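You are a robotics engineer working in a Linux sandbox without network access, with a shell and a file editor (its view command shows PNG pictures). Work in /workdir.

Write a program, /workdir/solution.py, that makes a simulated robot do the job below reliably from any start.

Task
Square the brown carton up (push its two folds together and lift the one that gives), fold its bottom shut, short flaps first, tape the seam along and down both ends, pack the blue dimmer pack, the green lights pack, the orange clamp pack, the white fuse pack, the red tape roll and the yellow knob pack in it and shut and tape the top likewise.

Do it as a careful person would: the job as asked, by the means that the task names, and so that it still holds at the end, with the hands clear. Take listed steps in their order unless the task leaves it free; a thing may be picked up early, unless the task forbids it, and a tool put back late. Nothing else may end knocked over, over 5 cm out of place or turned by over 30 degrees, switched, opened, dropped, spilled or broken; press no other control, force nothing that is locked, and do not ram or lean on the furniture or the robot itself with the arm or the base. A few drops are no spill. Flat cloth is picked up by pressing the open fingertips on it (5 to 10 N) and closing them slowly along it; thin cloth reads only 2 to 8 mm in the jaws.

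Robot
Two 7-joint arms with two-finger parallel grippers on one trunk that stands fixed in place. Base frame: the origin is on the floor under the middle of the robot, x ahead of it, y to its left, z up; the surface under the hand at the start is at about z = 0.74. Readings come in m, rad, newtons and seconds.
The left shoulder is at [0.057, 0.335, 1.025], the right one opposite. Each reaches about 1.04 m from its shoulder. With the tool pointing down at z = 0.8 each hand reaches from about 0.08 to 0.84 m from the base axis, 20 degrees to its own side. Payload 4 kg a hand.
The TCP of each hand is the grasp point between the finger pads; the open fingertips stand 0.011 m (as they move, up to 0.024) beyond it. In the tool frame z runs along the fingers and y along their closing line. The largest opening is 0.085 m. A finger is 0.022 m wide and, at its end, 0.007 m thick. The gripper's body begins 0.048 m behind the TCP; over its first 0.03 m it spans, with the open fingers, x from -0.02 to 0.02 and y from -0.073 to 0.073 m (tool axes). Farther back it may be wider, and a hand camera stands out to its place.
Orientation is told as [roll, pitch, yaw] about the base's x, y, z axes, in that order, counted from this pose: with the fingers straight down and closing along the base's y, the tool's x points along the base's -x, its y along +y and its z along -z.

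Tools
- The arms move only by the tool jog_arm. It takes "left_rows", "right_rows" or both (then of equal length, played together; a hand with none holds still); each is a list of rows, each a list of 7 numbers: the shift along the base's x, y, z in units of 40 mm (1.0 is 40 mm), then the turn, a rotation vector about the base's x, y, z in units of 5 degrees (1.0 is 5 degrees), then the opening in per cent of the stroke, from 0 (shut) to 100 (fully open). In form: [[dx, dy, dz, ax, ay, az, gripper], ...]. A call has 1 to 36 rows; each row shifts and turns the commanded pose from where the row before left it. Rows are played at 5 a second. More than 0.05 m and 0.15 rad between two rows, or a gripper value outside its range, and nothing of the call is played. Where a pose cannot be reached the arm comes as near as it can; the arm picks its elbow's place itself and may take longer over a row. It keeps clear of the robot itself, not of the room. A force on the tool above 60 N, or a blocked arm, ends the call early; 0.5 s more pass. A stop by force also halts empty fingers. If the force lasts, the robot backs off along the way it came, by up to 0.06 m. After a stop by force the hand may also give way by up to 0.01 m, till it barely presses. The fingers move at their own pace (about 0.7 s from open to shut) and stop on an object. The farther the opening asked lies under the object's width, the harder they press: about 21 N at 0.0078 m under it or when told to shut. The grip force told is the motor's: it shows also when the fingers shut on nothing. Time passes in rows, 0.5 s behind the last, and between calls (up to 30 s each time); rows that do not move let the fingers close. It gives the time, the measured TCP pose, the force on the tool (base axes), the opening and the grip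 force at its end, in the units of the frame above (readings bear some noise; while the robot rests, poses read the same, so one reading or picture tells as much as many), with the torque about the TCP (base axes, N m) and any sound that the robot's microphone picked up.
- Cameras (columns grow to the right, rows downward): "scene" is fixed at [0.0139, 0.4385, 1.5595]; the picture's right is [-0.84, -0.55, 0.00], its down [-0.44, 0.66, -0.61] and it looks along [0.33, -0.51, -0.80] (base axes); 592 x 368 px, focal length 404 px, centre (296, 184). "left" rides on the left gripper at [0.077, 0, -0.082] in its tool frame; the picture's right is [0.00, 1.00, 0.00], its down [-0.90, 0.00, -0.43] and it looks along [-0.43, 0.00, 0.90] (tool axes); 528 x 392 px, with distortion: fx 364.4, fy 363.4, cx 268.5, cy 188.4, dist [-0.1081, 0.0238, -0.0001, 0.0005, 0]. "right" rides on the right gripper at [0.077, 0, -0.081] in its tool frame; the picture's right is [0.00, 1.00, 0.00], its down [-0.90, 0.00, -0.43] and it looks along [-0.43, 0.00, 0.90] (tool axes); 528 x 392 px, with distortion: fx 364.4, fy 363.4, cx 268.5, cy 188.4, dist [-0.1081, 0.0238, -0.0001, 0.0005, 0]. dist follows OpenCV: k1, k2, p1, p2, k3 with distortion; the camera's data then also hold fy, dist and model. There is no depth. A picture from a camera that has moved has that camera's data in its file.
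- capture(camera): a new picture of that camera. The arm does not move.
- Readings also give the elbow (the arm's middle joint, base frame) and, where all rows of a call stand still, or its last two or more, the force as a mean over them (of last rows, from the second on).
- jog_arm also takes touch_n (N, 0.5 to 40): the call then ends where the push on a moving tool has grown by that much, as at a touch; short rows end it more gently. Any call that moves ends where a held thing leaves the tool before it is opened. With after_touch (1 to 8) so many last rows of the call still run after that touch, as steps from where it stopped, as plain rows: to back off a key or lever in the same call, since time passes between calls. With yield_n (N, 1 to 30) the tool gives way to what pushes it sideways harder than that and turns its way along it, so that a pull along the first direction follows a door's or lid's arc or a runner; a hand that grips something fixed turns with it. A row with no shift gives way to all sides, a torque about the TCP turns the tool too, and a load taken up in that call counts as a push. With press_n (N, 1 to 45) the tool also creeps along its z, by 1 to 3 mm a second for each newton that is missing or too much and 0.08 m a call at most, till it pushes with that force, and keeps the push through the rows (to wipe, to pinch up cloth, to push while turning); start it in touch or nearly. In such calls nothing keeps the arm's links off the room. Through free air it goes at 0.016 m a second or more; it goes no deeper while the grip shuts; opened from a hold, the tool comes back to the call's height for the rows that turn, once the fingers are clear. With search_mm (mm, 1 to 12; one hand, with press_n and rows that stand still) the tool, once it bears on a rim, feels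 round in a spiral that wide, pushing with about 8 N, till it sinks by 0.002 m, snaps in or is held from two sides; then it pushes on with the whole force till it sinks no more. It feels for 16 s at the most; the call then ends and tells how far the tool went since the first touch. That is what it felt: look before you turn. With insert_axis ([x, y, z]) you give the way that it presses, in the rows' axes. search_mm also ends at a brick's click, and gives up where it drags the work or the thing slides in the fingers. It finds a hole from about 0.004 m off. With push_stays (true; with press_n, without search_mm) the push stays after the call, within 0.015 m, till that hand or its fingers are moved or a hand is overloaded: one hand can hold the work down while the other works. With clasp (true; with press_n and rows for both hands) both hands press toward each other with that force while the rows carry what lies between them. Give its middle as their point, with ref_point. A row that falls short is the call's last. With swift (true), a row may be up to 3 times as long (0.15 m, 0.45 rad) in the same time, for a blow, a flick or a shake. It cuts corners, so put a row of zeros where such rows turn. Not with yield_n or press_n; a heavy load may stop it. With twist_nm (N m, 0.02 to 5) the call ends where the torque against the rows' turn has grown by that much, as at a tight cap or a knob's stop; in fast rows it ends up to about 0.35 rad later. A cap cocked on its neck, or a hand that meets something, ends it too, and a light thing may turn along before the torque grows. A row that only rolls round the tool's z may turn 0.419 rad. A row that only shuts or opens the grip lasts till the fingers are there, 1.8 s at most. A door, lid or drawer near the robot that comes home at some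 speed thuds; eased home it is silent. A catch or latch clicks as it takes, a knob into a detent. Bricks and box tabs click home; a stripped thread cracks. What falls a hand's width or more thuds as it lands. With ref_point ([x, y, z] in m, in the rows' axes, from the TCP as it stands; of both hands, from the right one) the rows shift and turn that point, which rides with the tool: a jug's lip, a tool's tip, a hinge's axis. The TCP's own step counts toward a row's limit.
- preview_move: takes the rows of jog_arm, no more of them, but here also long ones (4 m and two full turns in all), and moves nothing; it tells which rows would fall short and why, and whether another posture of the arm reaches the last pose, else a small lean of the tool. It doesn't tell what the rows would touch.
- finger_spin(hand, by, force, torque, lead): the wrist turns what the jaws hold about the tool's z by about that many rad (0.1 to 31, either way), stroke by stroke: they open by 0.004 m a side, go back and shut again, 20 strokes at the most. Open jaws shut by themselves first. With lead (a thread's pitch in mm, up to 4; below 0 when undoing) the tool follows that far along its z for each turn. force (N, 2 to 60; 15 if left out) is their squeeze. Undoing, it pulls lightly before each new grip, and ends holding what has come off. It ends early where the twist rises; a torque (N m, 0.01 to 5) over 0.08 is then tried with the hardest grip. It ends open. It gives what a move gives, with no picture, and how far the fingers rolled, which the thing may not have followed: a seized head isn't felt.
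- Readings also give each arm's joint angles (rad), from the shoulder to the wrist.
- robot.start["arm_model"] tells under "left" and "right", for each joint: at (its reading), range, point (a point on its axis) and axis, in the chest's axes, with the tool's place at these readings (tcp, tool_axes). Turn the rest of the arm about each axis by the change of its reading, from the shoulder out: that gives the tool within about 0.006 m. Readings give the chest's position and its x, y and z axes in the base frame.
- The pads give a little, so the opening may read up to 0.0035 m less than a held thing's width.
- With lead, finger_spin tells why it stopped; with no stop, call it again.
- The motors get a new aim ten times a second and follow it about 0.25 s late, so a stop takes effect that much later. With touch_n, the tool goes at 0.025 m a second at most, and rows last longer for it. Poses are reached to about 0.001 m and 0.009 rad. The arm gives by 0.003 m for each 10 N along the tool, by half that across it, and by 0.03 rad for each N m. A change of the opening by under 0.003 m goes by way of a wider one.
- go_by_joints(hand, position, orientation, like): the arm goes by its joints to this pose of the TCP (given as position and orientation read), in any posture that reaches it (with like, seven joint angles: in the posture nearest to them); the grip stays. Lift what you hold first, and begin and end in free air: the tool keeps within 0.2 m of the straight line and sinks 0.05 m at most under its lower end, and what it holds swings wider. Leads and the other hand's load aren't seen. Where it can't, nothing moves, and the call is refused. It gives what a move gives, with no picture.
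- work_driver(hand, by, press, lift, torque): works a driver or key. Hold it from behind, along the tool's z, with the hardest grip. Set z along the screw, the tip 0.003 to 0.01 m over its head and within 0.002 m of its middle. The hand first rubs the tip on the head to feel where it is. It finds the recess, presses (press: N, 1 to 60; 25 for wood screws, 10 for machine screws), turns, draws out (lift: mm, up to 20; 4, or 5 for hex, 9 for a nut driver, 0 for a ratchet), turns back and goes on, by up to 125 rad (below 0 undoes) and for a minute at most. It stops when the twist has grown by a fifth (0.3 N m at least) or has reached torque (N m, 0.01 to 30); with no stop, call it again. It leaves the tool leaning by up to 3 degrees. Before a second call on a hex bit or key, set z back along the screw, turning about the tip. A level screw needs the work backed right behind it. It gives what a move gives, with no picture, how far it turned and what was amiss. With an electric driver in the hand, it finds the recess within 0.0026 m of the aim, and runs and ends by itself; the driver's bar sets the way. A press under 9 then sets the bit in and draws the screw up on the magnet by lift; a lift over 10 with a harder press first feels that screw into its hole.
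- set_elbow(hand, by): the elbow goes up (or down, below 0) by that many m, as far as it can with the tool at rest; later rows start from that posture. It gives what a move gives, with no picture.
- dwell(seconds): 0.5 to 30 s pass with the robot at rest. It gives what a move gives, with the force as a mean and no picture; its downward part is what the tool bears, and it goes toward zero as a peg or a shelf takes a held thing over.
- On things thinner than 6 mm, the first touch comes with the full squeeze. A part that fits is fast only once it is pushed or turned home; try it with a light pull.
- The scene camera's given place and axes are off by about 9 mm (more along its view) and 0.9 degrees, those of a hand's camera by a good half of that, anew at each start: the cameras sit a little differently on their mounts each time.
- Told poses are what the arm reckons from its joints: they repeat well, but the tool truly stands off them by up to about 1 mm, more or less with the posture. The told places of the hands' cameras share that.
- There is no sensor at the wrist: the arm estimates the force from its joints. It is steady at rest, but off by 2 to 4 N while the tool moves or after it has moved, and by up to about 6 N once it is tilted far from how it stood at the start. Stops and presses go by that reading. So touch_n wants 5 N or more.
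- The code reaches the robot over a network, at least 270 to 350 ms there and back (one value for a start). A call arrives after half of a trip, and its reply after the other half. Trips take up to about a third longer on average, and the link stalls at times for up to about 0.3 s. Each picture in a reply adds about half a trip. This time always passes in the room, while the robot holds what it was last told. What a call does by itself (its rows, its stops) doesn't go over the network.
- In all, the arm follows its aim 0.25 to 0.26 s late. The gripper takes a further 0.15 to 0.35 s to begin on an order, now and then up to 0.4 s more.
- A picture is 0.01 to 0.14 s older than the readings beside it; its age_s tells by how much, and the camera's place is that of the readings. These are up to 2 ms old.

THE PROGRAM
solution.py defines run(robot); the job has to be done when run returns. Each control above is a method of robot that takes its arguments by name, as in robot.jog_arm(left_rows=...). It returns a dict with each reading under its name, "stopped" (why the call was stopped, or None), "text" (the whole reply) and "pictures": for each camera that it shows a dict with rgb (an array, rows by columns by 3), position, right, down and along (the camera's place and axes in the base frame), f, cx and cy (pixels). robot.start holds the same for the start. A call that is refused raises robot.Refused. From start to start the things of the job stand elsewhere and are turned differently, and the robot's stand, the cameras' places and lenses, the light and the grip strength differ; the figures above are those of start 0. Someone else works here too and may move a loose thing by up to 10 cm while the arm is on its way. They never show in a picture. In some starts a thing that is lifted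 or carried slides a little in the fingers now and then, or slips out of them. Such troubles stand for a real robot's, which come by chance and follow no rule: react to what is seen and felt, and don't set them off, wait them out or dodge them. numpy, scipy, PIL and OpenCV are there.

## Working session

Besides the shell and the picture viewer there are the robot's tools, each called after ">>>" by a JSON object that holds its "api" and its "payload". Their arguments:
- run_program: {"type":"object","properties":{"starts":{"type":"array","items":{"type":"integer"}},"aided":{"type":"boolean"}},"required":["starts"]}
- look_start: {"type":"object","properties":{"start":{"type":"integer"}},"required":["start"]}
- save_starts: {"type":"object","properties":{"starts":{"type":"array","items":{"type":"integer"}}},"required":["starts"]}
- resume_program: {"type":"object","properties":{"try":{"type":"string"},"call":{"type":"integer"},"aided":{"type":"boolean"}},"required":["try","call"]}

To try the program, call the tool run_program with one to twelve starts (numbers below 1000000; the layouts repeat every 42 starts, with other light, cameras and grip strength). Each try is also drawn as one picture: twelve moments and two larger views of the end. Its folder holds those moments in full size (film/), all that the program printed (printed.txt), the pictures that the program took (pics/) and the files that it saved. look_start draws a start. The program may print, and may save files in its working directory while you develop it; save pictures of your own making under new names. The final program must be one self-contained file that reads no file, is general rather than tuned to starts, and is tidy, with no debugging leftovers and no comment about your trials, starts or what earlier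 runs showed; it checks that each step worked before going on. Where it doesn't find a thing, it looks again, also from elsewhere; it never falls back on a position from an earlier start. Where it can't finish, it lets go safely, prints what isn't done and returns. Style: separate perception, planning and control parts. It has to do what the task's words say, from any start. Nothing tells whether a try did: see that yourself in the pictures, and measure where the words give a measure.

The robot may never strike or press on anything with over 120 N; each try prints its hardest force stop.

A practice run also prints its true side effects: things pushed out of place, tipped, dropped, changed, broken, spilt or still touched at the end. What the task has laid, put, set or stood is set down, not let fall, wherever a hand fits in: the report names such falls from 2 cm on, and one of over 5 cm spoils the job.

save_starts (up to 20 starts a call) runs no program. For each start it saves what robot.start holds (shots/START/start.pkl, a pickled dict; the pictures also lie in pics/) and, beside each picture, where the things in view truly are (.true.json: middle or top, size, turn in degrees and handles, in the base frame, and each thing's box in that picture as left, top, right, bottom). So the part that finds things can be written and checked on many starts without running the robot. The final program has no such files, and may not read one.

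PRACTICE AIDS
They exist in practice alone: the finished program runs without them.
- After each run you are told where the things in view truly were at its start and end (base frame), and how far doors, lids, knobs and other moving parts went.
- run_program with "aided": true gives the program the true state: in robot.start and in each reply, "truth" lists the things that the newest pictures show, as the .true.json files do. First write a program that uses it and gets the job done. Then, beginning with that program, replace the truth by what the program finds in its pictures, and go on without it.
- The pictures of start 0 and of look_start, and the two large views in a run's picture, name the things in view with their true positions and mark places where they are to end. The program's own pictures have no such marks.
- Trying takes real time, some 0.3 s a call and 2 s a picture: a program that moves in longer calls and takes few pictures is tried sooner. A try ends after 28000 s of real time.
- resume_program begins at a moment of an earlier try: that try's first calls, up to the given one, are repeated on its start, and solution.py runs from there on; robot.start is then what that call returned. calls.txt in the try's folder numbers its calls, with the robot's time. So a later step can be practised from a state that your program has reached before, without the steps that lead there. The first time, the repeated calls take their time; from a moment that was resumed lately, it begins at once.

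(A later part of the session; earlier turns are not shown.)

```bash
cd /workdir; cat src/f_steps.py
```

```text
# ---------------------------------------------------------------- the steps

TRIES = 3
Loan = namedtuple('Loan', 'thing home way opening')     # a thing in a hand, where it belongs, and how to set it down there


class Workplace:
    """What is known of where the things are, and the looking and reaching that all steps share."""

    def __init__(self, robot):
        self.room = Room()
        self.planner = Planner(robot.start, self.room)
        self.arms = Arms(robot, self.planner)
        self.mounts = dict.fromkeys(HANDS, np.eye(4))       # how each camera sits off its told place
        self.poses = {}
        self.carton, self.shape = FLAT, usual_shape(FLAT)
        self.sight, self.fit = None, None                   # the view in which a thing was last found, and how well
        self.loan = None

    @property
    def box(self):
        return self.poses['carton']

    def note(self, thing, pose, shape=None):
        self.poses[thing.name] = pose
        self.room.put(thing.name, pose @ frame(thing.middle), thing.size)
        if thing.name == 'carton':
            self.carton, self.shape = thing, usual_shape(thing) if shape is None else shape

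    def free_hands(self):
        return [hand for hand in HANDS if hand not in self.arms.holding]

    def park(self, *hands):
        for hand in hands:
            self.arms.approach(parking(hand, place(self.poses.get('carton', frame()))), opening=None if hand in self.arms.holding else STROKE)

    def approach(self, moves, touches=(), opening=None, busy=()):
        """Go to the start of a move; if there is no way, get the free hands out of the way first."""
        ways = self.arms.approach(moves, touches, opening)
        if ways is None:
            self.park(*(hand for hand in self.free_hands() if hand not in busy))
            ways = self.arms.approach(moves, touches, opening)
        if ways is None:
            raise Trouble('the arms find no way to do it')
        return ways

    # -------- looking

    def view(self, camera):
        arms = self.arms
        view = View(arms.picture(camera), self.mounts[camera])
        for hand in HANDS:
            if hand == camera:
                for corners in finger_hulls(arms.width(hand)):
                    view.hide_hull(apply(arms.pose(hand), corners))
            else:
                view.hide_balls(self.planner.chains[hand].balls(arms.joints(hand), arms.load[hand]))
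        return view

    def look_at(self, thing, pose, hands=HANDS, attempt=0):
        """A view from above of a thing at a pose; each further attempt is from elsewhere, and takes in more."""
        point = vec(*apply(pose, thing.middle)[:2], apply(pose, thing.corners).max(0)[2])
        distance = 0.18 + 0.7 * thing.size.max() + 0.03 * attempt
        yaw = yaw_of(pose) + 90 * (thing is FLAT) + 40 * attempt
        hand, = self.approach([viewing(h, point, distance, yaw) for h in hands if h in self.free_hands()], opening=STROKE)
        return self.view(hand)

    def find(self, thing, hands=HANDS, turn=25):
        """Look where the thing should be; what is not as expected has to be borne out by a look from elsewhere."""
        near, views = self.poses[thing.name], []
        for attempt in range(TRIES + 2):
            views = views[-1:] + [self.look_at(thing, near, hands, attempt)]
            fit = locate(thing, views, near, (0.115 + 0.03 * attempt,) * 2, min(90, turn + 15 * attempt))
            if fit:
                self.note(thing, fit.pose, fit.shape)
                if fit.seen > 0.7 and distance_of(thing, fit.pose, near) < 0.02:
                    self.sight, self.fit = views[-1], fit
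                    return fit.pose
                near = fit.pose
        raise Trouble(f'the {thing.name} is not to be seen as it should be')

    def reach_for(self, thing, moves, touches, opening, hands=HANDS):
        """Go to the start of the move that `moves` lays out for the thing's pose, and see that it is still there."""
        exact = tolerance = 0.011 if isinstance(thing, Carton) else 0.006
        for _ in range(TRIES + 1):
            pose = self.poses[thing.name]
            ways = self.approach(moves(pose), touches, opening)
            views = [self.view(hand) for hand in ways if hand in self.free_hands()]
            moved = moved_by(thing, views, pose, self.shape if thing.name == 'carton' else ())
            if moved <= tolerance:
                return ways
            if distance_of(thing, self.find(thing, hands), pose) < 0.7 * exact:
                tolerance = moved + exact       # it only seemed so from close by
        raise Trouble(f'the {thing.name} does not stay in its place')

    def survey(self):
        """Look over the table from many sides, which also tells how the hands' cameras sit; note what stands on it."""
        views = {hand: [] for hand in HANDS}

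        def look(**sights):
            moves = {hand: surveying((x, y, TABLE_Z), yaw, pitch) for hand, (x, y, yaw, pitch) in sights.items()}
            both = self.arms.approach(moves, opening=STROKE)
            for hand in moves:
                if both or self.arms.approach({hand: moves[hand]}, opening=STROKE):
                    views[hand].append(self.view(hand))

        def find_table():
            seen = views['left'] + views['right']
            front = table_front(seen)
            end = front and table_end(seen, front)
            if end:
                self.room.front_x, self.room.wall_y = front, end + 0.02
            return bool(end)

        for ahead in (0.0, 0.12, 0.24):
            look(left=(0.4 + ahead, 0.06, 0, 0), right=(0.4 + ahead, -0.37, 0, 0))
            look(left=(0.32 + ahead, 0.06, 180, 10), right=(0.38 + ahead, -0.7, -90, -18))
            look(right=(0.32 + ahead, -0.42, 180, 10))
            if find_table():
                break
        else:
            raise Trouble("the table's corner is not to be seen")
        for yaw, pitch in ((90, 0), (180, 10), (-90, 0), (0, -20)):
            x, y = self.room.front_x + 0.2, self.room.wall_y
            look(left=(x, y + 0.83, yaw, pitch), right=(x, y + 0.36, -yaw, pitch))
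        for hand in HANDS:
            self.mounts[hand] = mount_error(views[hand])
            for view in views[hand]:
                view.pose = view.told @ self.mounts[hand]
        find_table()
        self.find_things(views['left'][-5:], views['right'][-5:])

    def find_things(self, left, right):
        """Search the views of each side for what stands there; what they don't show gets a look of its own."""
        def search(thing, views, near, reach, turn):
            fit = locate(thing, views, near, reach, turn)
            self.note(thing, fit.pose if fit else near)
            return fit.pose if fit else self.find(thing, turn=turn)

        x, y = self.room.front_x, self.room.wall_y
        self.room.put('clutter', frame((x + 0.45, y + 1.2, TABLE_Z)), (0.34, 0.44, 0.18))
        leaflet = search(LEAFLET, left + right, stand(x + 0.36, y + 0.53, 0, LEAFLET), (0.1, 0.15), 20)
        self.room.put(LEAFLET.name, leaflet @ frame(R=ry(LEAN)) @ frame((0.06, 0, 0.14)), (0.12, 0.44, 0.34))
        search(FLAT, left + right, stand(x + 0.18, y + 0.62, 0, FLAT), (0.12, 0.2), 40)
        search(GUN, right, stand(x + 0.35, y + 0.2, 0, GUN), (0.15, 0.17), 45)
        board = search(GOODS_BOARD, left, stand(x + 0.18, y + 0.87, 45, GOODS_BOARD), (0.13, 0.17), 90)
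        for good in GOODS:
            search(good, left, stand(*place(board)[:2], 0, good, TABLE_Z + BOARD), (0.17, 0.17), 90)

    # -------- choosing where to work

    def clearance(self, thing, pose):
        """Cost of the thing standing so near to other things, or to the table's edge."""
        points = apply(pose, thing.low + thing.size * np.array(list(itertools.product(np.linspace(0, 1, 5), repeat=3))))
        gap = self.room.gap(np.column_stack([points, np.zeros(len(points))]), ('table', 'carton')).min()
        return shortfall(gap, 0.04, 0.008, 0.03) + shortfall(points[:, 0].min() - self.room.front_x, 0.025, -0.01, 0.03)

    def easiest(self, thing, spots, costs, count=1):
        """The best spots for the carton: `costs` yields, part by part, the cost of the work at a spot."""
        best = []
        for pose in spots:
            total, bound = self.clearance(thing, pose), best[-1][0] if len(best) == count else BARRED
            for cost in costs(pose) if total < bound else ():
                total += cost
                if total >= bound:
                    break
            if total < bound:
                best = sorted(best + [(total, pose)], key=lambda pair: pair[0])[:count]
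        if not best:
            raise Trouble('there is no room on the table that the arms reach')
        return [pose for _, pose in best]

    def spots(self, thing, yaws):
        xs = self.room.front_x + np.arange(0.1, 0.3, 0.02)
        ys = self.room.wall_y + np.arange(0.38, 0.72, 0.025)
        return [stand(x, y, yaw, thing) for x in xs for y in ys for yaw in yaws]

    def station(self, thing):
        """Where the carton is best shut and taped."""
        tape = taping()
        moves = [short_flaps(self.shape, thing is TUBE), straddling(), steadying(), long_flaps(self.shape),
                 reaching_sides() if thing is TUBE else keeping_short_flaps()]

        def costs(pose):
            if thing is OPEN:
                yield max(shortfall(outside(thing, pose, place(self.poses[good.name])), 0.11, 0.05, 0.04) for good in GOODS)
            yield 2 * self.planner.ease_of(placed(tape, pose), ('carton', 'tape gun'), GUN_LOAD)
            for move in moves:
                yield self.planner.ease_of(placed(move, pose), ('carton',))

        def tape_cost(pose):
            return self.planner.rate_pair(placed(starting_tape(), pose), ('carton', 'tape gun'), {'left': NO_LOAD, 'right': GUN_LOAD})

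        return min(self.easiest(thing, self.spots(thing, range(0, 71, 5)), costs, 12), key=lambda pose: sum(costs(pose)) + tape_cost(pose))

    # -------- holding things, and mishaps

    def grip(self, ways, width, opening=0):
        """Come down round a thing from above, and shut the fingers on it."""
        hand, = ways
        self.arms.follow(ways, 'above').play()
        if self.arms.follow(ways, 'grip', 0.05).play(touch_n=12):
            raise Trouble('the fingers meet something on their way down')
        self.arms.grasp(hand, width, opening)
        report(self.arms, 'gripped')

    def put_back(self):
        """Set what a hand holds down where it belongs."""
        arms = self.arms
        for hand in list(arms.holding):
            thing, home, way, opening = self.loan
            ways = self.approach({hand: [way]}, ('table', thing.name, *AMONG_GOODS))
            arms.follow(ways, 'above', 0.12).follow(ways, 'lower', 0.04)
            arms.release(hand, opening)
            arms.follow(ways, 'clear').play()
            self.note(thing, home)
            self.loan = None

    def recover(self):
        self.arms.draw_back()
        with contextlib.suppress(Lost):
            self.put_back()

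    def give_up(self):
        """Leave the hands empty and clear; what can't be put back is lowered till it rests."""
        with contextlib.suppress(Trouble):
            self.recover()
        with contextlib.suppress(Trouble):
            for hand in list(self.arms.holding):
                aim = self.arms.aim[hand]
                self.arms.move({hand: raised(aim, TABLE_Z - place(aim)[2])}, 0.05, touch_n=8)
                self.arms.release(hand, STROKE)
                self.arms.draw_back()
            self.park(*HANDS)

    @contextlib.contextmanager
    def changing(self, thing, goal):
        """Round a move that is to leave the carton as `thing` at `goal`: afterwards, see that it isn't rather as it was."""
        before, was = self.carton, self.box
        try:
            yield
        except Trouble as trouble:
            print(f'A move was cut short: {trouble}.')
            self.recover()
        self.note(thing, goal)
        try:
            self.find(thing)
        except Trouble:
            self.note(before, was)
            raise
        rival = locate(before, [self.sight], was, (0.115, 0.115), 25)
        if rival and rival.edges > self.fit.edges + 0.05:
            self.note(before, rival.pose, rival.shape)
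            raise Trouble('the carton is still as it was')


class Job(Workplace):
    """The steps of the job. Each sees to it that it worked, and can be taken up again after a mishap."""

    # -------- squaring and moving the carton

    def lay_ready(self):
        """Slide the flat carton to where there is room to square it."""
        move = squaring()
        for _ in range(TRIES):
            flat = self.find(FLAT)
            spots = [flat] + [stand(self.room.front_x + x, self.room.wall_y + y, 0, FLAT)
                              for x in np.arange(0.12, 0.22, 0.015) for y in np.arange(0.55, 0.68, 0.015)]

            def costs(pose):
                yield self.clearance(LYING, pose @ SQUARED) + (0 if pose is flat else 0.6) + abs(yaw_of(pose)) / 12
                yield self.planner.ease_of(placed(move, pose), ('carton', 'table'))

            goal, = self.easiest(FLAT, spots, costs)
            if offset(goal, flat) < 0.012:
                return
            ways = self.reach_for(FLAT, lambda pose: dragging(pose, goal), ('carton', 'table'), STROKE)
            self.arms.follow(ways, 'above').follow(ways, 'press', 0.04).play()
            report(self.arms, 'pressed')
            self.arms.follow(ways, 'drag', 0.08, 0.3).pause(ways, 1).follow(ways, 'clear', 0.15).play()
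            self.note(FLAT, goal)
        raise Trouble('the flat carton does not slide into place')

    def push_folds(self):
        """Push the folds together, at another height if need be, till the force tells that one gives."""
        arms = self.arms
        for higher in (0, 0.0015, -0.0015, 0.003):
            self.lay_ready()
            ways = self.reach_for(FLAT, lambda pose: placed(squaring(higher), pose), ('carton', 'table'),
                                  {'left': CLASP_OPENING, 'right': STROKE})
            across = self.box[:3, 1]
            arms.follow(ways, 'above').follow(ways, 'down', 0.06).play()
            report(arms, 'down')
            idle = arms.squeeze(across)
            arms.follow(ways, 'push', 0.03).play()
            report(arms, 'push')
            arms.follow(ways, 'open', 0.03).play()
            report(arms, 'open')
            if 3 < arms.squeeze(across) - idle < 28:
                return ways
            arms.move({h: shifted(arms.aim[h], across * 0.04 * SIDE[h]) for h in HANDS}, 0.06)
            arms.follow(ways, 'hover').play()
        raise Trouble('its fold does not rise')

    def square_up(self):
        ways = self.push_folds()
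        with self.changing(LYING, self.box @ SQUARED):
            self.arms.follow(ways, 'rise', 0.07).follow(ways, 'level', 0.05, 0.5).follow(ways, 'leave')
            self.arms.follow(ways, 'over', 0.07).pause(HANDS, 10).follow(ways, 'back', 0.1).play()

    def carry(self, moves, thing):
        """Do a two-handed carry, after which the carton should be `thing`."""
        arms = self.arms
        ways = self.reach_for(self.carton, moves, ('carton',), CLASP_OPENING)
        with self.changing(thing, ways['left'].goal):
            arms.follow(ways, 'near').follow(ways, 'clasp', 0.05).play()
            report(arms, 'clasped')
            arms.follow(ways, 'course', 0.12, 0.5).follow(ways, 'land', 0.04).play()
            report(arms, 'landed')
            arms.follow(ways, 'part', 0.05).follow(ways, 'clear').play()

    def stand_up(self):
        station = self.station(TUBE)

        def costs(pose):
            yield 3 * norm(place(pose) - place(station)) + 3 * norm(place(pose) - place(self.box))
            yield self.planner.ease_of(standing_up(self.box, pose), ('carton',))

        if self.carton is LYING:
            goals = self.easiest(TUBE, self.spots(TUBE, (85,)), costs, 3)
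            self.carry(lambda pose: [standing_up(pose, goal) for goal in goals], TUBE)
        self.swing_to(station)

    def turn_over(self):
        def costs(pose):
            yield 3 * norm(place(pose) - place(self.box)) + self.clearance(TUBE, pose @ frame(R=ry(90)))
            yield self.planner.ease_of(turning_over(self.box, pose), ('carton',))

        if self.carton is BOTTOM_TAPED:
            middles = self.easiest(BOTTOM_TAPED, self.spots(BOTTOM_TAPED, (-20, -5, 10, 25)), costs, 3)
            self.carry(lambda pose: [turning_over(pose, middle) for middle in middles], OPEN)
        self.swing_to(self.station(OPEN))
        self.spread_long_flaps()

    def swing_to(self, goal):
        arms, lift = self.arms, 0.01 if self.carton.shut else 0.03
        for _ in range(TRIES):
            ways = self.reach_for(self.carton, lambda pose: swinging(pose, goal, lift), ('carton',), 0.045)
            hand, = ways
            arms.follow(ways, 'pinch', 0.1).play()
            try:
                arms.grasp(hand, CARD)
                report(arms, 'pinched')
                arms.follow(ways, 'lift', 0.05).follow(ways, 'course', 0.1, 0.5).follow(ways, 'land', 0.05).play()
                self.note(self.carton, goal)
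            finally:
                arms.release(hand, 0.04)
            arms.follow(ways, 'clear').play()
            if offset(self.find(self.carton), goal) < 0.03:
                return
        raise Trouble('the carton does not come to where it can be shut')

    # -------- the flaps

    def look_at_carton(self, state):
        self.note(state, self.box)
        self.park('right')
        self.find(state, ('left',))

    def spread_long_flaps(self):
        ways = self.reach_for(self.carton, lambda pose: placed(spreading(self.shape), pose), ('carton',), 0)
        self.arms.follow(ways, 'inside', 0.1).follow(ways, 'spread', 0.06).pause(HANDS, 3).play()
        report(self.arms, 'spread')
        self.arms.follow(ways, 'back', 0.12).play()
        self.look_at_carton(self.carton)

    def fold(self, state, push):
        """Push flaps in, again if need be, till the carton is seen in the state wanted."""
        for _ in range(TRIES):
            push()
            self.look_at_carton(state)
            if (self.shape - usual_shape(state))[1:].min() > -22:
                return
        raise Trouble('its flaps do not stay folded')

    def push_short_flaps(self):
        """Both hands push at once, so that the light carton stays where it is."""
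        arms, caught = self.arms, False
        for _ in range(TRIES):
            if caught or self.shape[2::2].max() > -3:
                self.spread_long_flaps()
            ways = self.reach_for(self.carton, lambda pose: placed(short_flaps(self.shape, not self.carton.shut), pose), ('carton',), 0)
            arms.follow(ways, 'beside').play()
            caught = arms.follow(ways, 'start').play(touch_n=12)
            report(arms, 'start')
            if not caught:
                arms.follow(ways, 'fold', 0.07).pause(HANDS, 20).follow(ways, 'back', 0.12).play()
                return
            arms.follow(ways, 'beside', 0.06).follow(ways, 'hover').play()
        raise Trouble('its short flaps catch on the long ones')

    def push_flaps(self, ways):
        return self.arms.follow(ways, 'beside').follow(ways, 'start', 0.07).follow(ways, 'fold', 0.07)

    def push_long_bottom_flaps(self):
        ways = self.reach_for(self.carton, lambda pose: placed(long_flaps(self.shape), pose), ('carton',), 0)
        self.push_flaps(ways).pause(HANDS, 10).follow(ways, 'back', 0.12).play()

    def push_long_top_flaps(self):
        """The left hand keeps the short flaps down till the first long one lies on them."""
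        arms = self.arms
        keep = self.reach_for(self.carton, lambda pose: placed(keeping_short_flaps(), pose), ('carton',), STROKE, ('left',))
        arms.follow(keep, 'press', 0.08).play()
        report(arms, 'kept')
        right = self.approach(placed(long_flaps(self.shape, ('right',)), self.box), ('carton',), 0, busy=keep)
        self.push_flaps(right).follow(keep, 'hover', 0.15).play()
        left = self.approach(placed(long_flaps(self.shape, ('left',)), self.box), ('carton',), 0, busy=right)
        self.push_flaps(left).pause(left, 10).play()
        report(arms, 'long')
        arms.follow({**left, **right}, 'back', 0.12).play()

    # -------- the tape

    def take_gun(self):
        """If the gun has slipped away before, it is still to go back where it lay at first."""
        arms = self.arms
        self.find(GUN, ('right',))
        ways = self.reach_for(GUN, lambda pose: placed(taking_gun(), pose), ('tape gun', 'table'), GUN_OPENING, ('right',))
        home = self.loan.home if self.loan and self.loan.thing is GUN else self.poses[GUN.name]
        self.loan = Loan(GUN, home, laying_gun().at(home), GUN_OPENING)
        self.grip(ways, HANDLE, HANDLE - 0.0035)
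        arms.follow(ways, 'swivel', 0.05).play()
        arms.grasp('right', HANDLE)
        arms.follow(ways, 'lift', 0.1).play()
        report(arms, 'lifted')
        self.room.drop(GUN.name)
        arms.load['right'] = GUN_LOAD

    def press_on(self, goal, inward, lag):
        """Move the gun to `goal`, and on till its roller lags so far behind its aim. Returns the extra shift."""
        extra = 0.0
        for _ in range(TRIES):
            self.arms.move({'right': shifted(goal, inward * extra)}, 0.03)
            missing = lag - self.arms.lag('right', place(inverse(GUN_GRIP))) @ inward
            say('lag', round(lag - missing, 4), round(extra, 4))
            if abs(missing) < 0.0015:
                break
            extra = np.clip(extra + missing, -0.006, 0.012)
        return frame(inward * extra)

    def run_tape(self, hold, gun):
        """The left hand holds the flaps down ahead of the gun at first, and steadies the carton behind it later."""
        arms, box = self.arms, self.box
        along, across = box[:3, 0], box[:3, 1]
        middle, near = gun.then
        arms.move({'left': hold['press'][0]}, 0.06)
        report(arms, 'straddled')
        arms.move({'right': gun['beside']}, 0.08)
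        arms.heard.clear()
        extra = self.press_on(gun['press'][0], -along, 0.0095)
        report(arms, 'far')
        arms.add({'right': extra @ gun['leg']}, 0.04).add({'right': extra @ gun['corner']}, 0.03).move({'right': gun['along']}, 0.05)
        report(arms, 'half')
        arms.add({'left': [raised(arms.aim['left'], 0.035), shifted(raised(arms.aim['left'], 0.06), across * 0.18)]}, 0.15)
        arms.set_elbow_for('right', middle, ('carton',))
        arms.move({'right': middle['along']}, 0.05, 0.3)
        report(arms, 'along')
        arms.set_elbow_for('right', near, ('carton',))
        steady = self.approach(placed(steadying(), box), ('carton',), HOLD_OPENING)
        arms.follow(steady, 'press', 0.05).play()
        report(arms, 'steadied')
        arms.move({'right': near['corner']}, 0.03)
        extra = self.press_on(near['press'][0], along, 0.006)
        report(arms, 'near')
        arms.move({'right': extra @ near['leg']}, 0.03)
        report(arms, 'leg')
        say('HEARD', ''.join(sound[0] for sound in arms.heard))
        arms.heard.clear()
        for pose in near['cut']:
            if 'snap' not in arms.heard:
                arms.move({'right': extra @ pose}, 0.03, 0.2)
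                report(arms, 'cut')
        arms.add({'right': near['leave']}, 0.06).follow(steady, 'hover', 0.1).play()
        say('HEARD', arms.heard)

    def tape(self, thing):
        self.take_gun()
        ways = self.reach_for(self.carton, lambda pose: placed(starting_tape(), pose), ('carton',), {'left': STRADDLE_OPENING, 'right': 0})
        with self.changing(thing, self.box):
            self.run_tape(ways['left'], ways['right'])
            self.note(thing, self.box)
            self.park('left')
            self.put_back()
        self.check_tape()

    def fetch_gun_back(self):
        """Only needed if the gun has slipped from the hand."""
        if self.loan and self.loan.thing is GUN:
            self.take_gun()
            self.put_back()

    def check_tape(self):
        """The tape has to lie along the seam, and down each end that a hand's camera can get a view of."""
        if seam_taped(self.sight, self.box) < 0.7:
            raise Trouble('the tape does not lie along the seam')
        for end in (1, -1):
            point, out = apply(self.box, (end * END, 0, RIM - 0.02)), self.box[:3, 0] * end
            for hand in self.arms.approach([viewing(h, point, 0.24, yaw_of(self.box) + 90, out) for h in HANDS], opening=STROKE) or ():
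                if leg_length(self.view(hand), self.box, end) < 0.03:
                    raise Trouble('the tape does not run down both ends')

    # -------- the goods

    def take(self, good):
        """Take a good and bring it over its place in the carton. Returns the hand's way on from there."""
        def moves(pose):
            ways = packing(good, pose, self.box)
            for way in ways:
                way.cost += self.planner.squeeze([way[stage][0] for stage in ('hover', 'grip')], ('table', *AMONG_GOODS))
            return [{hand: ways} for hand in HANDS]

        arms, width = self.arms, good.size[1]
        ways = self.reach_for(good, moves, ('carton', *AMONG_GOODS), width + 0.024)
        (hand, way), = ways.items()
        self.loan = Loan(good, self.poses[good.name], setting_down(way['grip']), width + 0.024)
        self.grip(ways, width)
        arms.follow(ways, 'lift', 0.15).follow(ways, 'up').follow(ways, 'over').play()
        view = self.view(hand)
        view.hide_hull(apply(arms.pose(hand) @ inverse(good_grip(good)), 1.15 * good.corners))
        if moved_by(OPEN, [view], self.box, self.shape) > 0.02:
            self.park(hand)
            ways = self.approach({hand: putting(good, self.find(OPEN))}, ('carton',))
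        return ways

    def pack(self, good):
        arms, ways = self.arms, self.take(good)
        (hand, way), = ways.items()
        with contextlib.suppress(Lost):
            if arms.follow(ways, 'put', 0.05).play(touch_n=10) and norm(place(arms.pose(hand)) - place(way['put'][0])) > 0.015:
                arms.follow(ways, 'over', 0.1).play()
                raise Trouble('something is in its way in the carton')
        report(arms, 'put')
        arms.release(hand, good.size[1] + 0.01)
        arms.follow(ways, 'clear', 0.15).play()
        slot = self.box @ good.slot
        if not (lies_at(good, self.view(hand), slot) or lies_at(good, self.look_at(OPEN, self.box), slot)):
            raise Trouble('it is not to be seen in the carton')
        self.room.drop(good.name)

    # -------- the whole job

    def steps(self):
        step = functools.partial
        return [('find the things', self.survey),
                ('square the carton up', self.square_up),
                ('stand it bottom up', self.stand_up),
                ('fold the short bottom flaps', step(self.fold, BOTTOM_BEGUN, self.push_short_flaps)),
                ('fold the long bottom flaps', step(self.fold, BOTTOM_FOLDED, self.push_long_bottom_flaps)),
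                ('tape the bottom', step(self.tape, BOTTOM_TAPED)),
                ('put the tape gun aside', self.fetch_gun_back),
                ('turn the carton over', self.turn_over),
                *((f'pack the {good.name}', step(self.pack, good)) for good in GOODS),
                ('fold the short top flaps', step(self.fold, TOP_BEGUN, self.push_short_flaps)),
                ('fold the long top flaps', step(self.fold, TOP_FOLDED, self.push_long_top_flaps)),
                ('tape the top', step(self.tape, TOP_TAPED)),
                ('put the tape gun back', self.fetch_gun_back),
                ('take the hands away', step(self.park, *HANDS))]

    def do(self, name, step):
        """Do a step; after a mishap, take it up again."""
        for _ in range(TRIES):
            try:
                return step()
            except Trouble as trouble:
                print(f'Trying again to {name}: {trouble}.')
                say('TROUBLE', [f.name for f in traceback.extract_tb(trouble.__traceback__)][1:])
                report(self.arms)
                self.recover()
        return step()


def run(robot):
    job = Job(robot)
    steps = job.steps()
    for i, (name, step) in enumerate(steps):
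        try:
            job.do(name, step)
        except (Trouble, robot.Refused) as trouble:
            job.give_up()
            print(f'Could not {name}: {trouble}. Not done: {"; ".join(name for name, _ in steps[i:])}.')
            return
    print('The carton is packed, shut and taped.')
```

```bash
cd /workdir; cat src/a_geometry.py src/d_control.py
```

```text
"""Square up a flat carton, shut and tape its bottom, pack six goods, shut and tape its top.

Parts: geometry, planning (kinematics, room, posture choice), control (the two arms),
perception (what the cameras show) and the steps of the job.
Lengths are in metres, angles in degrees; poses are 4 x 4 matrices in the base frame.
"""
import contextlib
import copy
import functools
import itertools
import re
from collections import namedtuple

import cv2
import numpy as np
from scipy import ndimage, optimize
from scipy.spatial.transform import Rotation

# ---------------------------------------------------------------- geometry

HANDS = ('left', 'right')
SIDE = {'left': 1, 'right': -1}
OTHER = {'left': 'right', 'right': 'left'}
DOWN = np.diag([-1.0, 1.0, -1.0])   # tool axes with the fingers straight down
EX, EY, EZ = np.eye(3)
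TABLE_Z = 0.74
STROKE = 0.085                      # largest opening of a gripper
FINGER = 0.011                      # half the width of a finger

inverse = np.linalg.inv
norm = np.linalg.norm


class Trouble(Exception):
    """A step did not work."""


class Lost(Trouble):
    """A hand does not hold what it should."""


def vec(*values):
    return np.array(values, float)


def unit(v):
    return v / norm(v)


def sin(a):
    return np.sin(np.radians(a))


def cos(a):
    return np.cos(np.radians(a))


def atan2(y, x):
    return np.degrees(np.arctan2(y, x))


def wrap(a, period=360):
    return (a + period / 2) % period - period / 2


def about(axis, a):
    return Rotation.from_rotvec(np.radians(a) * axis).as_matrix()


def rx(a):
    return about(EX, a)


def ry(a):
    return about(EY, a)


def rz(a):
    return about(EZ, a)


def frame(p=(0, 0, 0), R=np.eye(3)):
    M = np.eye(4)
    M[:3, :3], M[:3, 3] = R, p
    return M


def place(M):
    return M[:3, 3]


def yaw_of(M):
    return atan2(M[1, 0], M[0, 0])


def apply(M, points):
    return np.asarray(points, float) @ M[:3, :3].T + M[:3, 3]


def shifted(M, step):
    return frame(step) @ M


def raised(M, by):
    return shifted(M, (0, 0, by))


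def with_point(point, R, offset):
    """The pose with axes R whose own point `offset` lies at `point`."""
    return frame(np.asarray(point, float) - R @ np.asarray(offset, float), R)


def axes_from(z, x):
    """Axes with the given z, and x as near to the given one as can be."""
    z = unit(np.asarray(z, float))
    x = unit(x - z * (x @ z))
    return np.column_stack([x, np.cross(z, x), z])


def turn_between(A, B):
    """Rotation vector (rad) from pose A to pose B."""
    return Rotation.from_matrix(B[:3, :3] @ A[:3, :3].T).as_rotvec()


def blend(A, B, share):
    R = Rotation.from_rotvec(turn_between(A, B) * share).as_matrix() @ A[:3, :3]
    return frame(place(A) + (place(B) - place(A)) * share, R)


def pieces(A, B, step, turn):
    """How many pieces of at most `step` m and `turn` rad lead from A to B."""
    return max(1, int(np.ceil(max(norm(place(B) - place(A)) / step, norm(turn_between(A, B)) / turn) - 1e-6)))


def refine(*paths, step=0.04, turn=0.16):
    """Paths of equal length, cut into short pieces together."""
    fine = [[path[0]] for path in paths]
    for i in range(1, len(paths[0])):
        n = max(pieces(path[i - 1], path[i], step, turn) for path in paths)
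        for path, out in zip(paths, fine):
            out += [blend(path[i - 1], path[i], (j + 1) / n) for j in range(n)]
    return fine


def tip_depth(opening):
    """How far the fingertips stand beyond the TCP at this opening."""
    return float(np.interp(opening, (0, 0.02, 0.045, 0.065, STROKE), (0.024, 0.0235, 0.021, 0.017, 0.011)))


# ---------------------------------------------------------------- the things

LENGTH, WIDTH, HEIGHT = 0.2, 0.14, 0.101    # the carton, between its creases
CARD = 0.0035
FLAP = 0.07
RIM = HEIGHT / 2                            # these four count from the carton's middle
TOP = RIM + CARD / 2
END = LENGTH / 2 + CARD
FLOOR = 0.0055 - RIM
TAPE = 0.048                                # width of the tape
ROLLER = 0.012                              # radius of the tape gun's roller
HANDLE = 0.022                              # thickness of its handle
GUN_HALF = 0.029                            # half the gun's thickness
BOARD = 0.011                               # thickness of the board under the goods
LEAN = 30                                   # of the leaflet, which stands behind the carton


class Thing:
    """A thing, or one state of it, and the block that it fills in its own frame."""

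    def __init__(self, name, low, high):
        self.name, self.low, self.high = name, vec(*low), vec(*high)
        self.middle, self.size = (self.low + self.high) / 2, self.high - self.low
        self.corners = np.array(list(itertools.product(*zip(low, high))))


class Carton(Thing):
    """The squared carton: whether its lower end is shut, and how far the flaps of its upper end are folded in."""

    def __init__(self, shut, short, long):
        below, above = 0.002 if shut else FLAP, max(CARD, FLAP * cos(long))
        super().__init__('carton', (-END, -WIDTH / 2 - CARD, -RIM - below), (END, WIDTH / 2 + CARD, RIM + above))
        self.shut, self.short, self.long = shut, short, long


class Good(Thing):
    """A good, and its place in the carton: how far along the seam, and how high over the floor."""

    def __init__(self, name, size, along, base):
        super().__init__(name, -vec(*size) / 2, vec(*size) / 2)
        self.along, self.slot = along, frame((along, 0, FLOOR + base + size[2] / 2))


FLAT = Thing('carton', (-RIM - FLAP, -LENGTH / 2 - WIDTH, 0), (RIM + FLAP, LENGTH / 2, 0.013))
LYING, TUBE = Carton(False, 0, 0), Carton(False, 0, 0)
BOTTOM_BEGUN, BOTTOM_FOLDED, BOTTOM_TAPED = Carton(False, 90, 0), Carton(False, 90, 48), Carton(False, 90, 90)
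OPEN, TOP_BEGUN, TOP_FOLDED, TOP_TAPED = Carton(True, 0, 0), Carton(True, 61, 0), Carton(True, 80, 48), Carton(True, 90, 90)
GUN = Thing('tape gun', (-0.295, -0.012, -GUN_HALF), (0.012, 0.113, GUN_HALF))
GOODS_BOARD = Thing('goods board', (-0.145, -0.1, 0), (0.145, 0.1, BOARD))
LEAFLET = Thing('leaflet', (0, -0.21, 0), (0.193, 0.21, 0.265))
GOODS = (Good('blue dimmer pack', (0.072, 0.05, 0.04), -0.044, 0),
         Good('green lights pack', (0.076, 0.052, 0.04), 0.046, 0),
         Good('orange clamp pack', (0.06, 0.042, 0.03), -0.06, 0.04),
         Good('white fuse pack', (0.054, 0.036, 0.022), 0.003, 0.04),
         Good('red tape roll', (0.054, 0.054, 0.019), 0.003, 0.062),
         Good('yellow knob pack', (0.046, 0.046, 0.028), 0.061, 0.04))
AMONG_GOODS = (GOODS_BOARD.name, *(good.name for good in GOODS))
SQUARED = frame((0, -0.11, WIDTH / 2 + CARD), rz(90) @ rx(-90))     # where the squared carton lies, from the flat one


def stand(x, y, yaw, thing, level=TABLE_Z):
    """The pose of a thing that stands on the table."""
    return frame((x, y, level - thing.low[2]), rz(yaw))


def offset(A, B, reach=0.12):
    """How far a thing's points, up to `reach` from its middle, lie apart at two poses."""
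    return norm(place(A) - place(B)) + reach * norm(turn_between(A, B))


def distance_of(thing, A, B):
    """The same for a thing's ends; a roll's turn does not count."""
    return offset(A, B, 0 if 'roll' in thing.name else thing.size.max() / 2)


def outside(thing, pose, point):
    """How far a point lies outside a thing."""
    return norm(np.maximum(np.abs(apply(inverse(pose), point) - thing.middle) - thing.size / 2, 0))

# ---------------------------------------------------------------- control

class Arms:
    """The two arms: queues rows for them, plays the rows and keeps the latest readings."""

    ROW_TIME = 0.2
    ROWS_A_CALL = 36

    def __init__(self, robot, planner):
        self.robot, self.planner, self.read = robot, planner, robot.start
        self.aim = {h: self.pose(h) for h in HANDS}         # where the queued rows end
        self.opening = {h: STROKE for h in HANDS}
        self.load = {h: NO_LOAD for h in HANDS}
        self.holding = {}                                   # for each hand that holds something: its width
        self.queue, self.heard = [], []

    def call(self, name, **arguments):
        reply = getattr(self.robot, name)(**arguments)
        for sounds in re.findall(r'heard: (.*)', reply['text']):
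            self.heard += sounds.split(', ')
        if 'left_position' in reply:
            self.read = reply
        return reply

    def check_hold(self):
        for hand, width in list(self.holding.items()):
            if abs(self.width(hand) - width) > min(0.007, 0.6 * width):
                self.forget_queue()
                self.let_go(hand)
                raise Lost(f'the {hand} hand has lost its hold')

    def forget_queue(self):
        self.queue, self.aim = [], {h: self.pose(h) for h in HANDS}

    def let_go(self, hand):
        self.holding.pop(hand, None)
        self.load[hand] = NO_LOAD

    def pose(self, hand):
        turn = Rotation.from_euler('xyz', self.read[hand + '_orientation']).as_matrix()
        return frame(self.read[hand + '_position'], turn @ DOWN)

    def joints(self, hand):
        return np.array(self.read[hand + '_joint angles'])

    def force(self, hand):
        return np.array(self.read[hand + '_ft_force'])

    def width(self, hand):
        return self.read[hand + '_width']

    def squeeze(self, axis):
        """How hard the hands push toward each other along an axis that points to the left one."""
        return (self.force('left') - self.force('right')) @ axis / 2

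    def lag(self, hand, point):
        """How far a point of the tool frame is held back from its aim."""
        return apply(self.aim[hand], point) - apply(self.pose(hand), point)

    def picture(self, camera):
        return self.call('capture', camera=camera)['pictures'][camera]

    def add(self, paths, speed=0.24, turn=0.74, opening=None):
        """Queue a path (or one pose) for each of the hands named, to be played together."""
        self.opening.update(opening or {})
        paths = {h: np.reshape(path, (-1, 4, 4)) for h, path in paths.items()}
        for i in range(max(map(len, paths.values()))):
            goal = {h: path[min(i, len(path) - 1)] for h, path in paths.items()}
            n = max(pieces(self.aim[h], goal[h], speed * self.ROW_TIME, turn * self.ROW_TIME) for h in goal)
            for j in range(n):
                poses = {h: blend(self.aim[h], goal[h], (j + 1) / n) for h in goal}
                self.queue.append((dict(self.aim) if j == 0 else {**self.queue[-1][0], **self.queue[-1][1]},
                                   poses, dict(self.opening)))
            self.aim.update(goal)
        return self

    def follow(self, ways, stage, speed=0.24, turn=0.74, opening=None):
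        """Queue one stage of each hand's way; with `opening`, all these hands take it."""
        return self.add({h: way[stage] for h, way in ways.items()}, speed, turn,
                        None if opening is None else dict.fromkeys(ways, opening))

    def pause(self, hands, rows, opening=None):
        """Queue rows that stand still."""
        return self.add({h: [self.aim[h]] * rows for h in hands}, opening=None if opening is None else dict.fromkeys(hands, opening))

    def play(self, **options):
        """Play the queue. Returns whether it ended early at a touch."""
        queue, self.queue = self.queue, []
        while queue:
            part, queue = queue[:self.ROWS_A_CALL], queue[self.ROWS_A_CALL:]
            hands = [h for h in HANDS if any(h in poses for _, poses, _ in part)]
            rows = {h + '_rows': [self.row(before[h], poses.get(h, before[h]), opening[h])
                                  for before, poses, opening in part] for h in hands}
            stop = self.call('jog_arm', **rows, **options)['stopped']
            self.check_hold()
            if not stop:
                continue
            goal, row = dict(self.aim), re.search(r'row (\d+)', stop)
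            self.aim = {h: self.pose(h) for h in HANDS}
            if 'touch_n' in options and 'touch' in stop:
                return True
            if 'left the tool' not in stop or not row:
                raise Trouble('an arm was stopped: ' + stop)
            left_over = part[int(row.group(1)) - 1:] + queue        # a pushing hand came free: go on
            before, poses, opening = left_over[0]
            self.add({**before, **poses}, opening=opening)
            queue, self.queue = self.queue + left_over[1:], []
            self.aim, self.opening = goal, dict(left_over[-1][2])
        return False

    @staticmethod
    def row(before, after, opening):
        step, turn = (place(after) - place(before)) / 0.04, np.degrees(turn_between(before, after)) / 5
        return [*map(float, step), *map(float, turn), float(np.clip(100 * opening / STROKE, 0, 100))]

    def move(self, paths, speed=0.24, turn=0.74, opening=None, **options):
        return self.add(paths, speed, turn, opening).play(**options)

    def swing(self, hand, postures):
        """Go straight through joint space to each of the postures. Returns whether the robot let it."""
        self.play()
        for goal in postures:
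            start = self.joints(hand)
            steps = np.linspace(start, goal, int(np.abs(goal - start).max() / 1.1) + 2)
            for before, q in zip(steps, steps[1:]):
                if not (self.go_to(hand, q) or self.go_to(hand, (before + q) / 2) and self.go_to(hand, q)):
                    return False
        return True

    def go_to(self, hand, q):
        p, R, _, _ = self.planner.chains[hand].forward(q[None])
        angles = Rotation.from_matrix(R[0] @ DOWN).as_euler('xyz')
        try:
            stop = self.call('go_by_joints', hand=hand, position=p[0].tolist(), orientation=angles.tolist(), like=q.tolist())['stopped']
        except self.robot.Refused:
            return False
        self.aim[hand] = self.pose(hand)
        self.check_hold()
        if stop:
            raise Trouble('an arm was stopped: ' + stop)
        return True

    def set_elbow_for(self, hand, way, touches):
        """With the tool at rest, put the elbow where it is best for a way that goes on from here."""
        self.play()
        _, rise, _ = self.planner.rate_sequel(hand, self.joints(hand)[None], way, self.load[hand], touches)
        if abs(rise[0]) > 0.003:
            self.call('set_elbow', hand=hand, by=float(rise[0]))

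    def grasp(self, hand, width, opening=0):
        """Shut the fingers on something that is `width` wide."""
        self.pause([hand], 1, opening).play()
        self.holding[hand] = width
        self.check_hold()

    def release(self, hand, opening):
        self.play()
        self.let_go(hand)
        self.pause([hand], 1, opening).play()

    def draw_back(self):
        """Give up what was planned, and take the hands off the work: backward first, then up."""
        self.forget_queue()
        backs = {h: self.aim[h] @ frame((0, 0, -0.04)) for h in HANDS if place(self.aim[h])[2] < TABLE_Z + 0.3}
        if backs:
            self.move({h: [back, raised(back, 0.08)] for h, back in backs.items()}, 0.1)

    def approach(self, moves, touches=(), opening=None):
        """Choose among moves, and among their ways, and go to the start. Returns each hand's way, or None."""
        self.play()
        cost, order = BARRED, None
        for move in moves if isinstance(moves, list) else [moves]:
            cost, order = min((cost, order), self.planner.choose(self, move, touches), key=lambda pair: pair[0])
            if cost < GOOD * len(move):
                break
        if order is None:
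            return None
        plans = dict(order)
        if opening is not None:
            self.opening.update({h: opening[h] if isinstance(opening, dict) else opening for h in plans})
        if len(order) == 2 and not any(plan.postures for plan in plans.values()) and \
                ball_gap(plans['left'].lead_balls[:, None], plans['right'].lead_balls).min() > 0.04:
            self.add({h: refine([self.aim[h]] + plan.lead, step=0.047, turn=0.146)[0][1:] for h, plan in order})
        else:
            for hand, plan in order:
                if plan.lead:
                    self.add({hand: plan.lead})
                if plan.postures:
                    if not self.swing(hand, plan.postures):
                        return None
                    self.add({hand: plan.way.path[0]})
        self.play()
        self.aim.update({h: self.pose(h) for h in plans})
        return {h: plan.way for h, plan in order}
```

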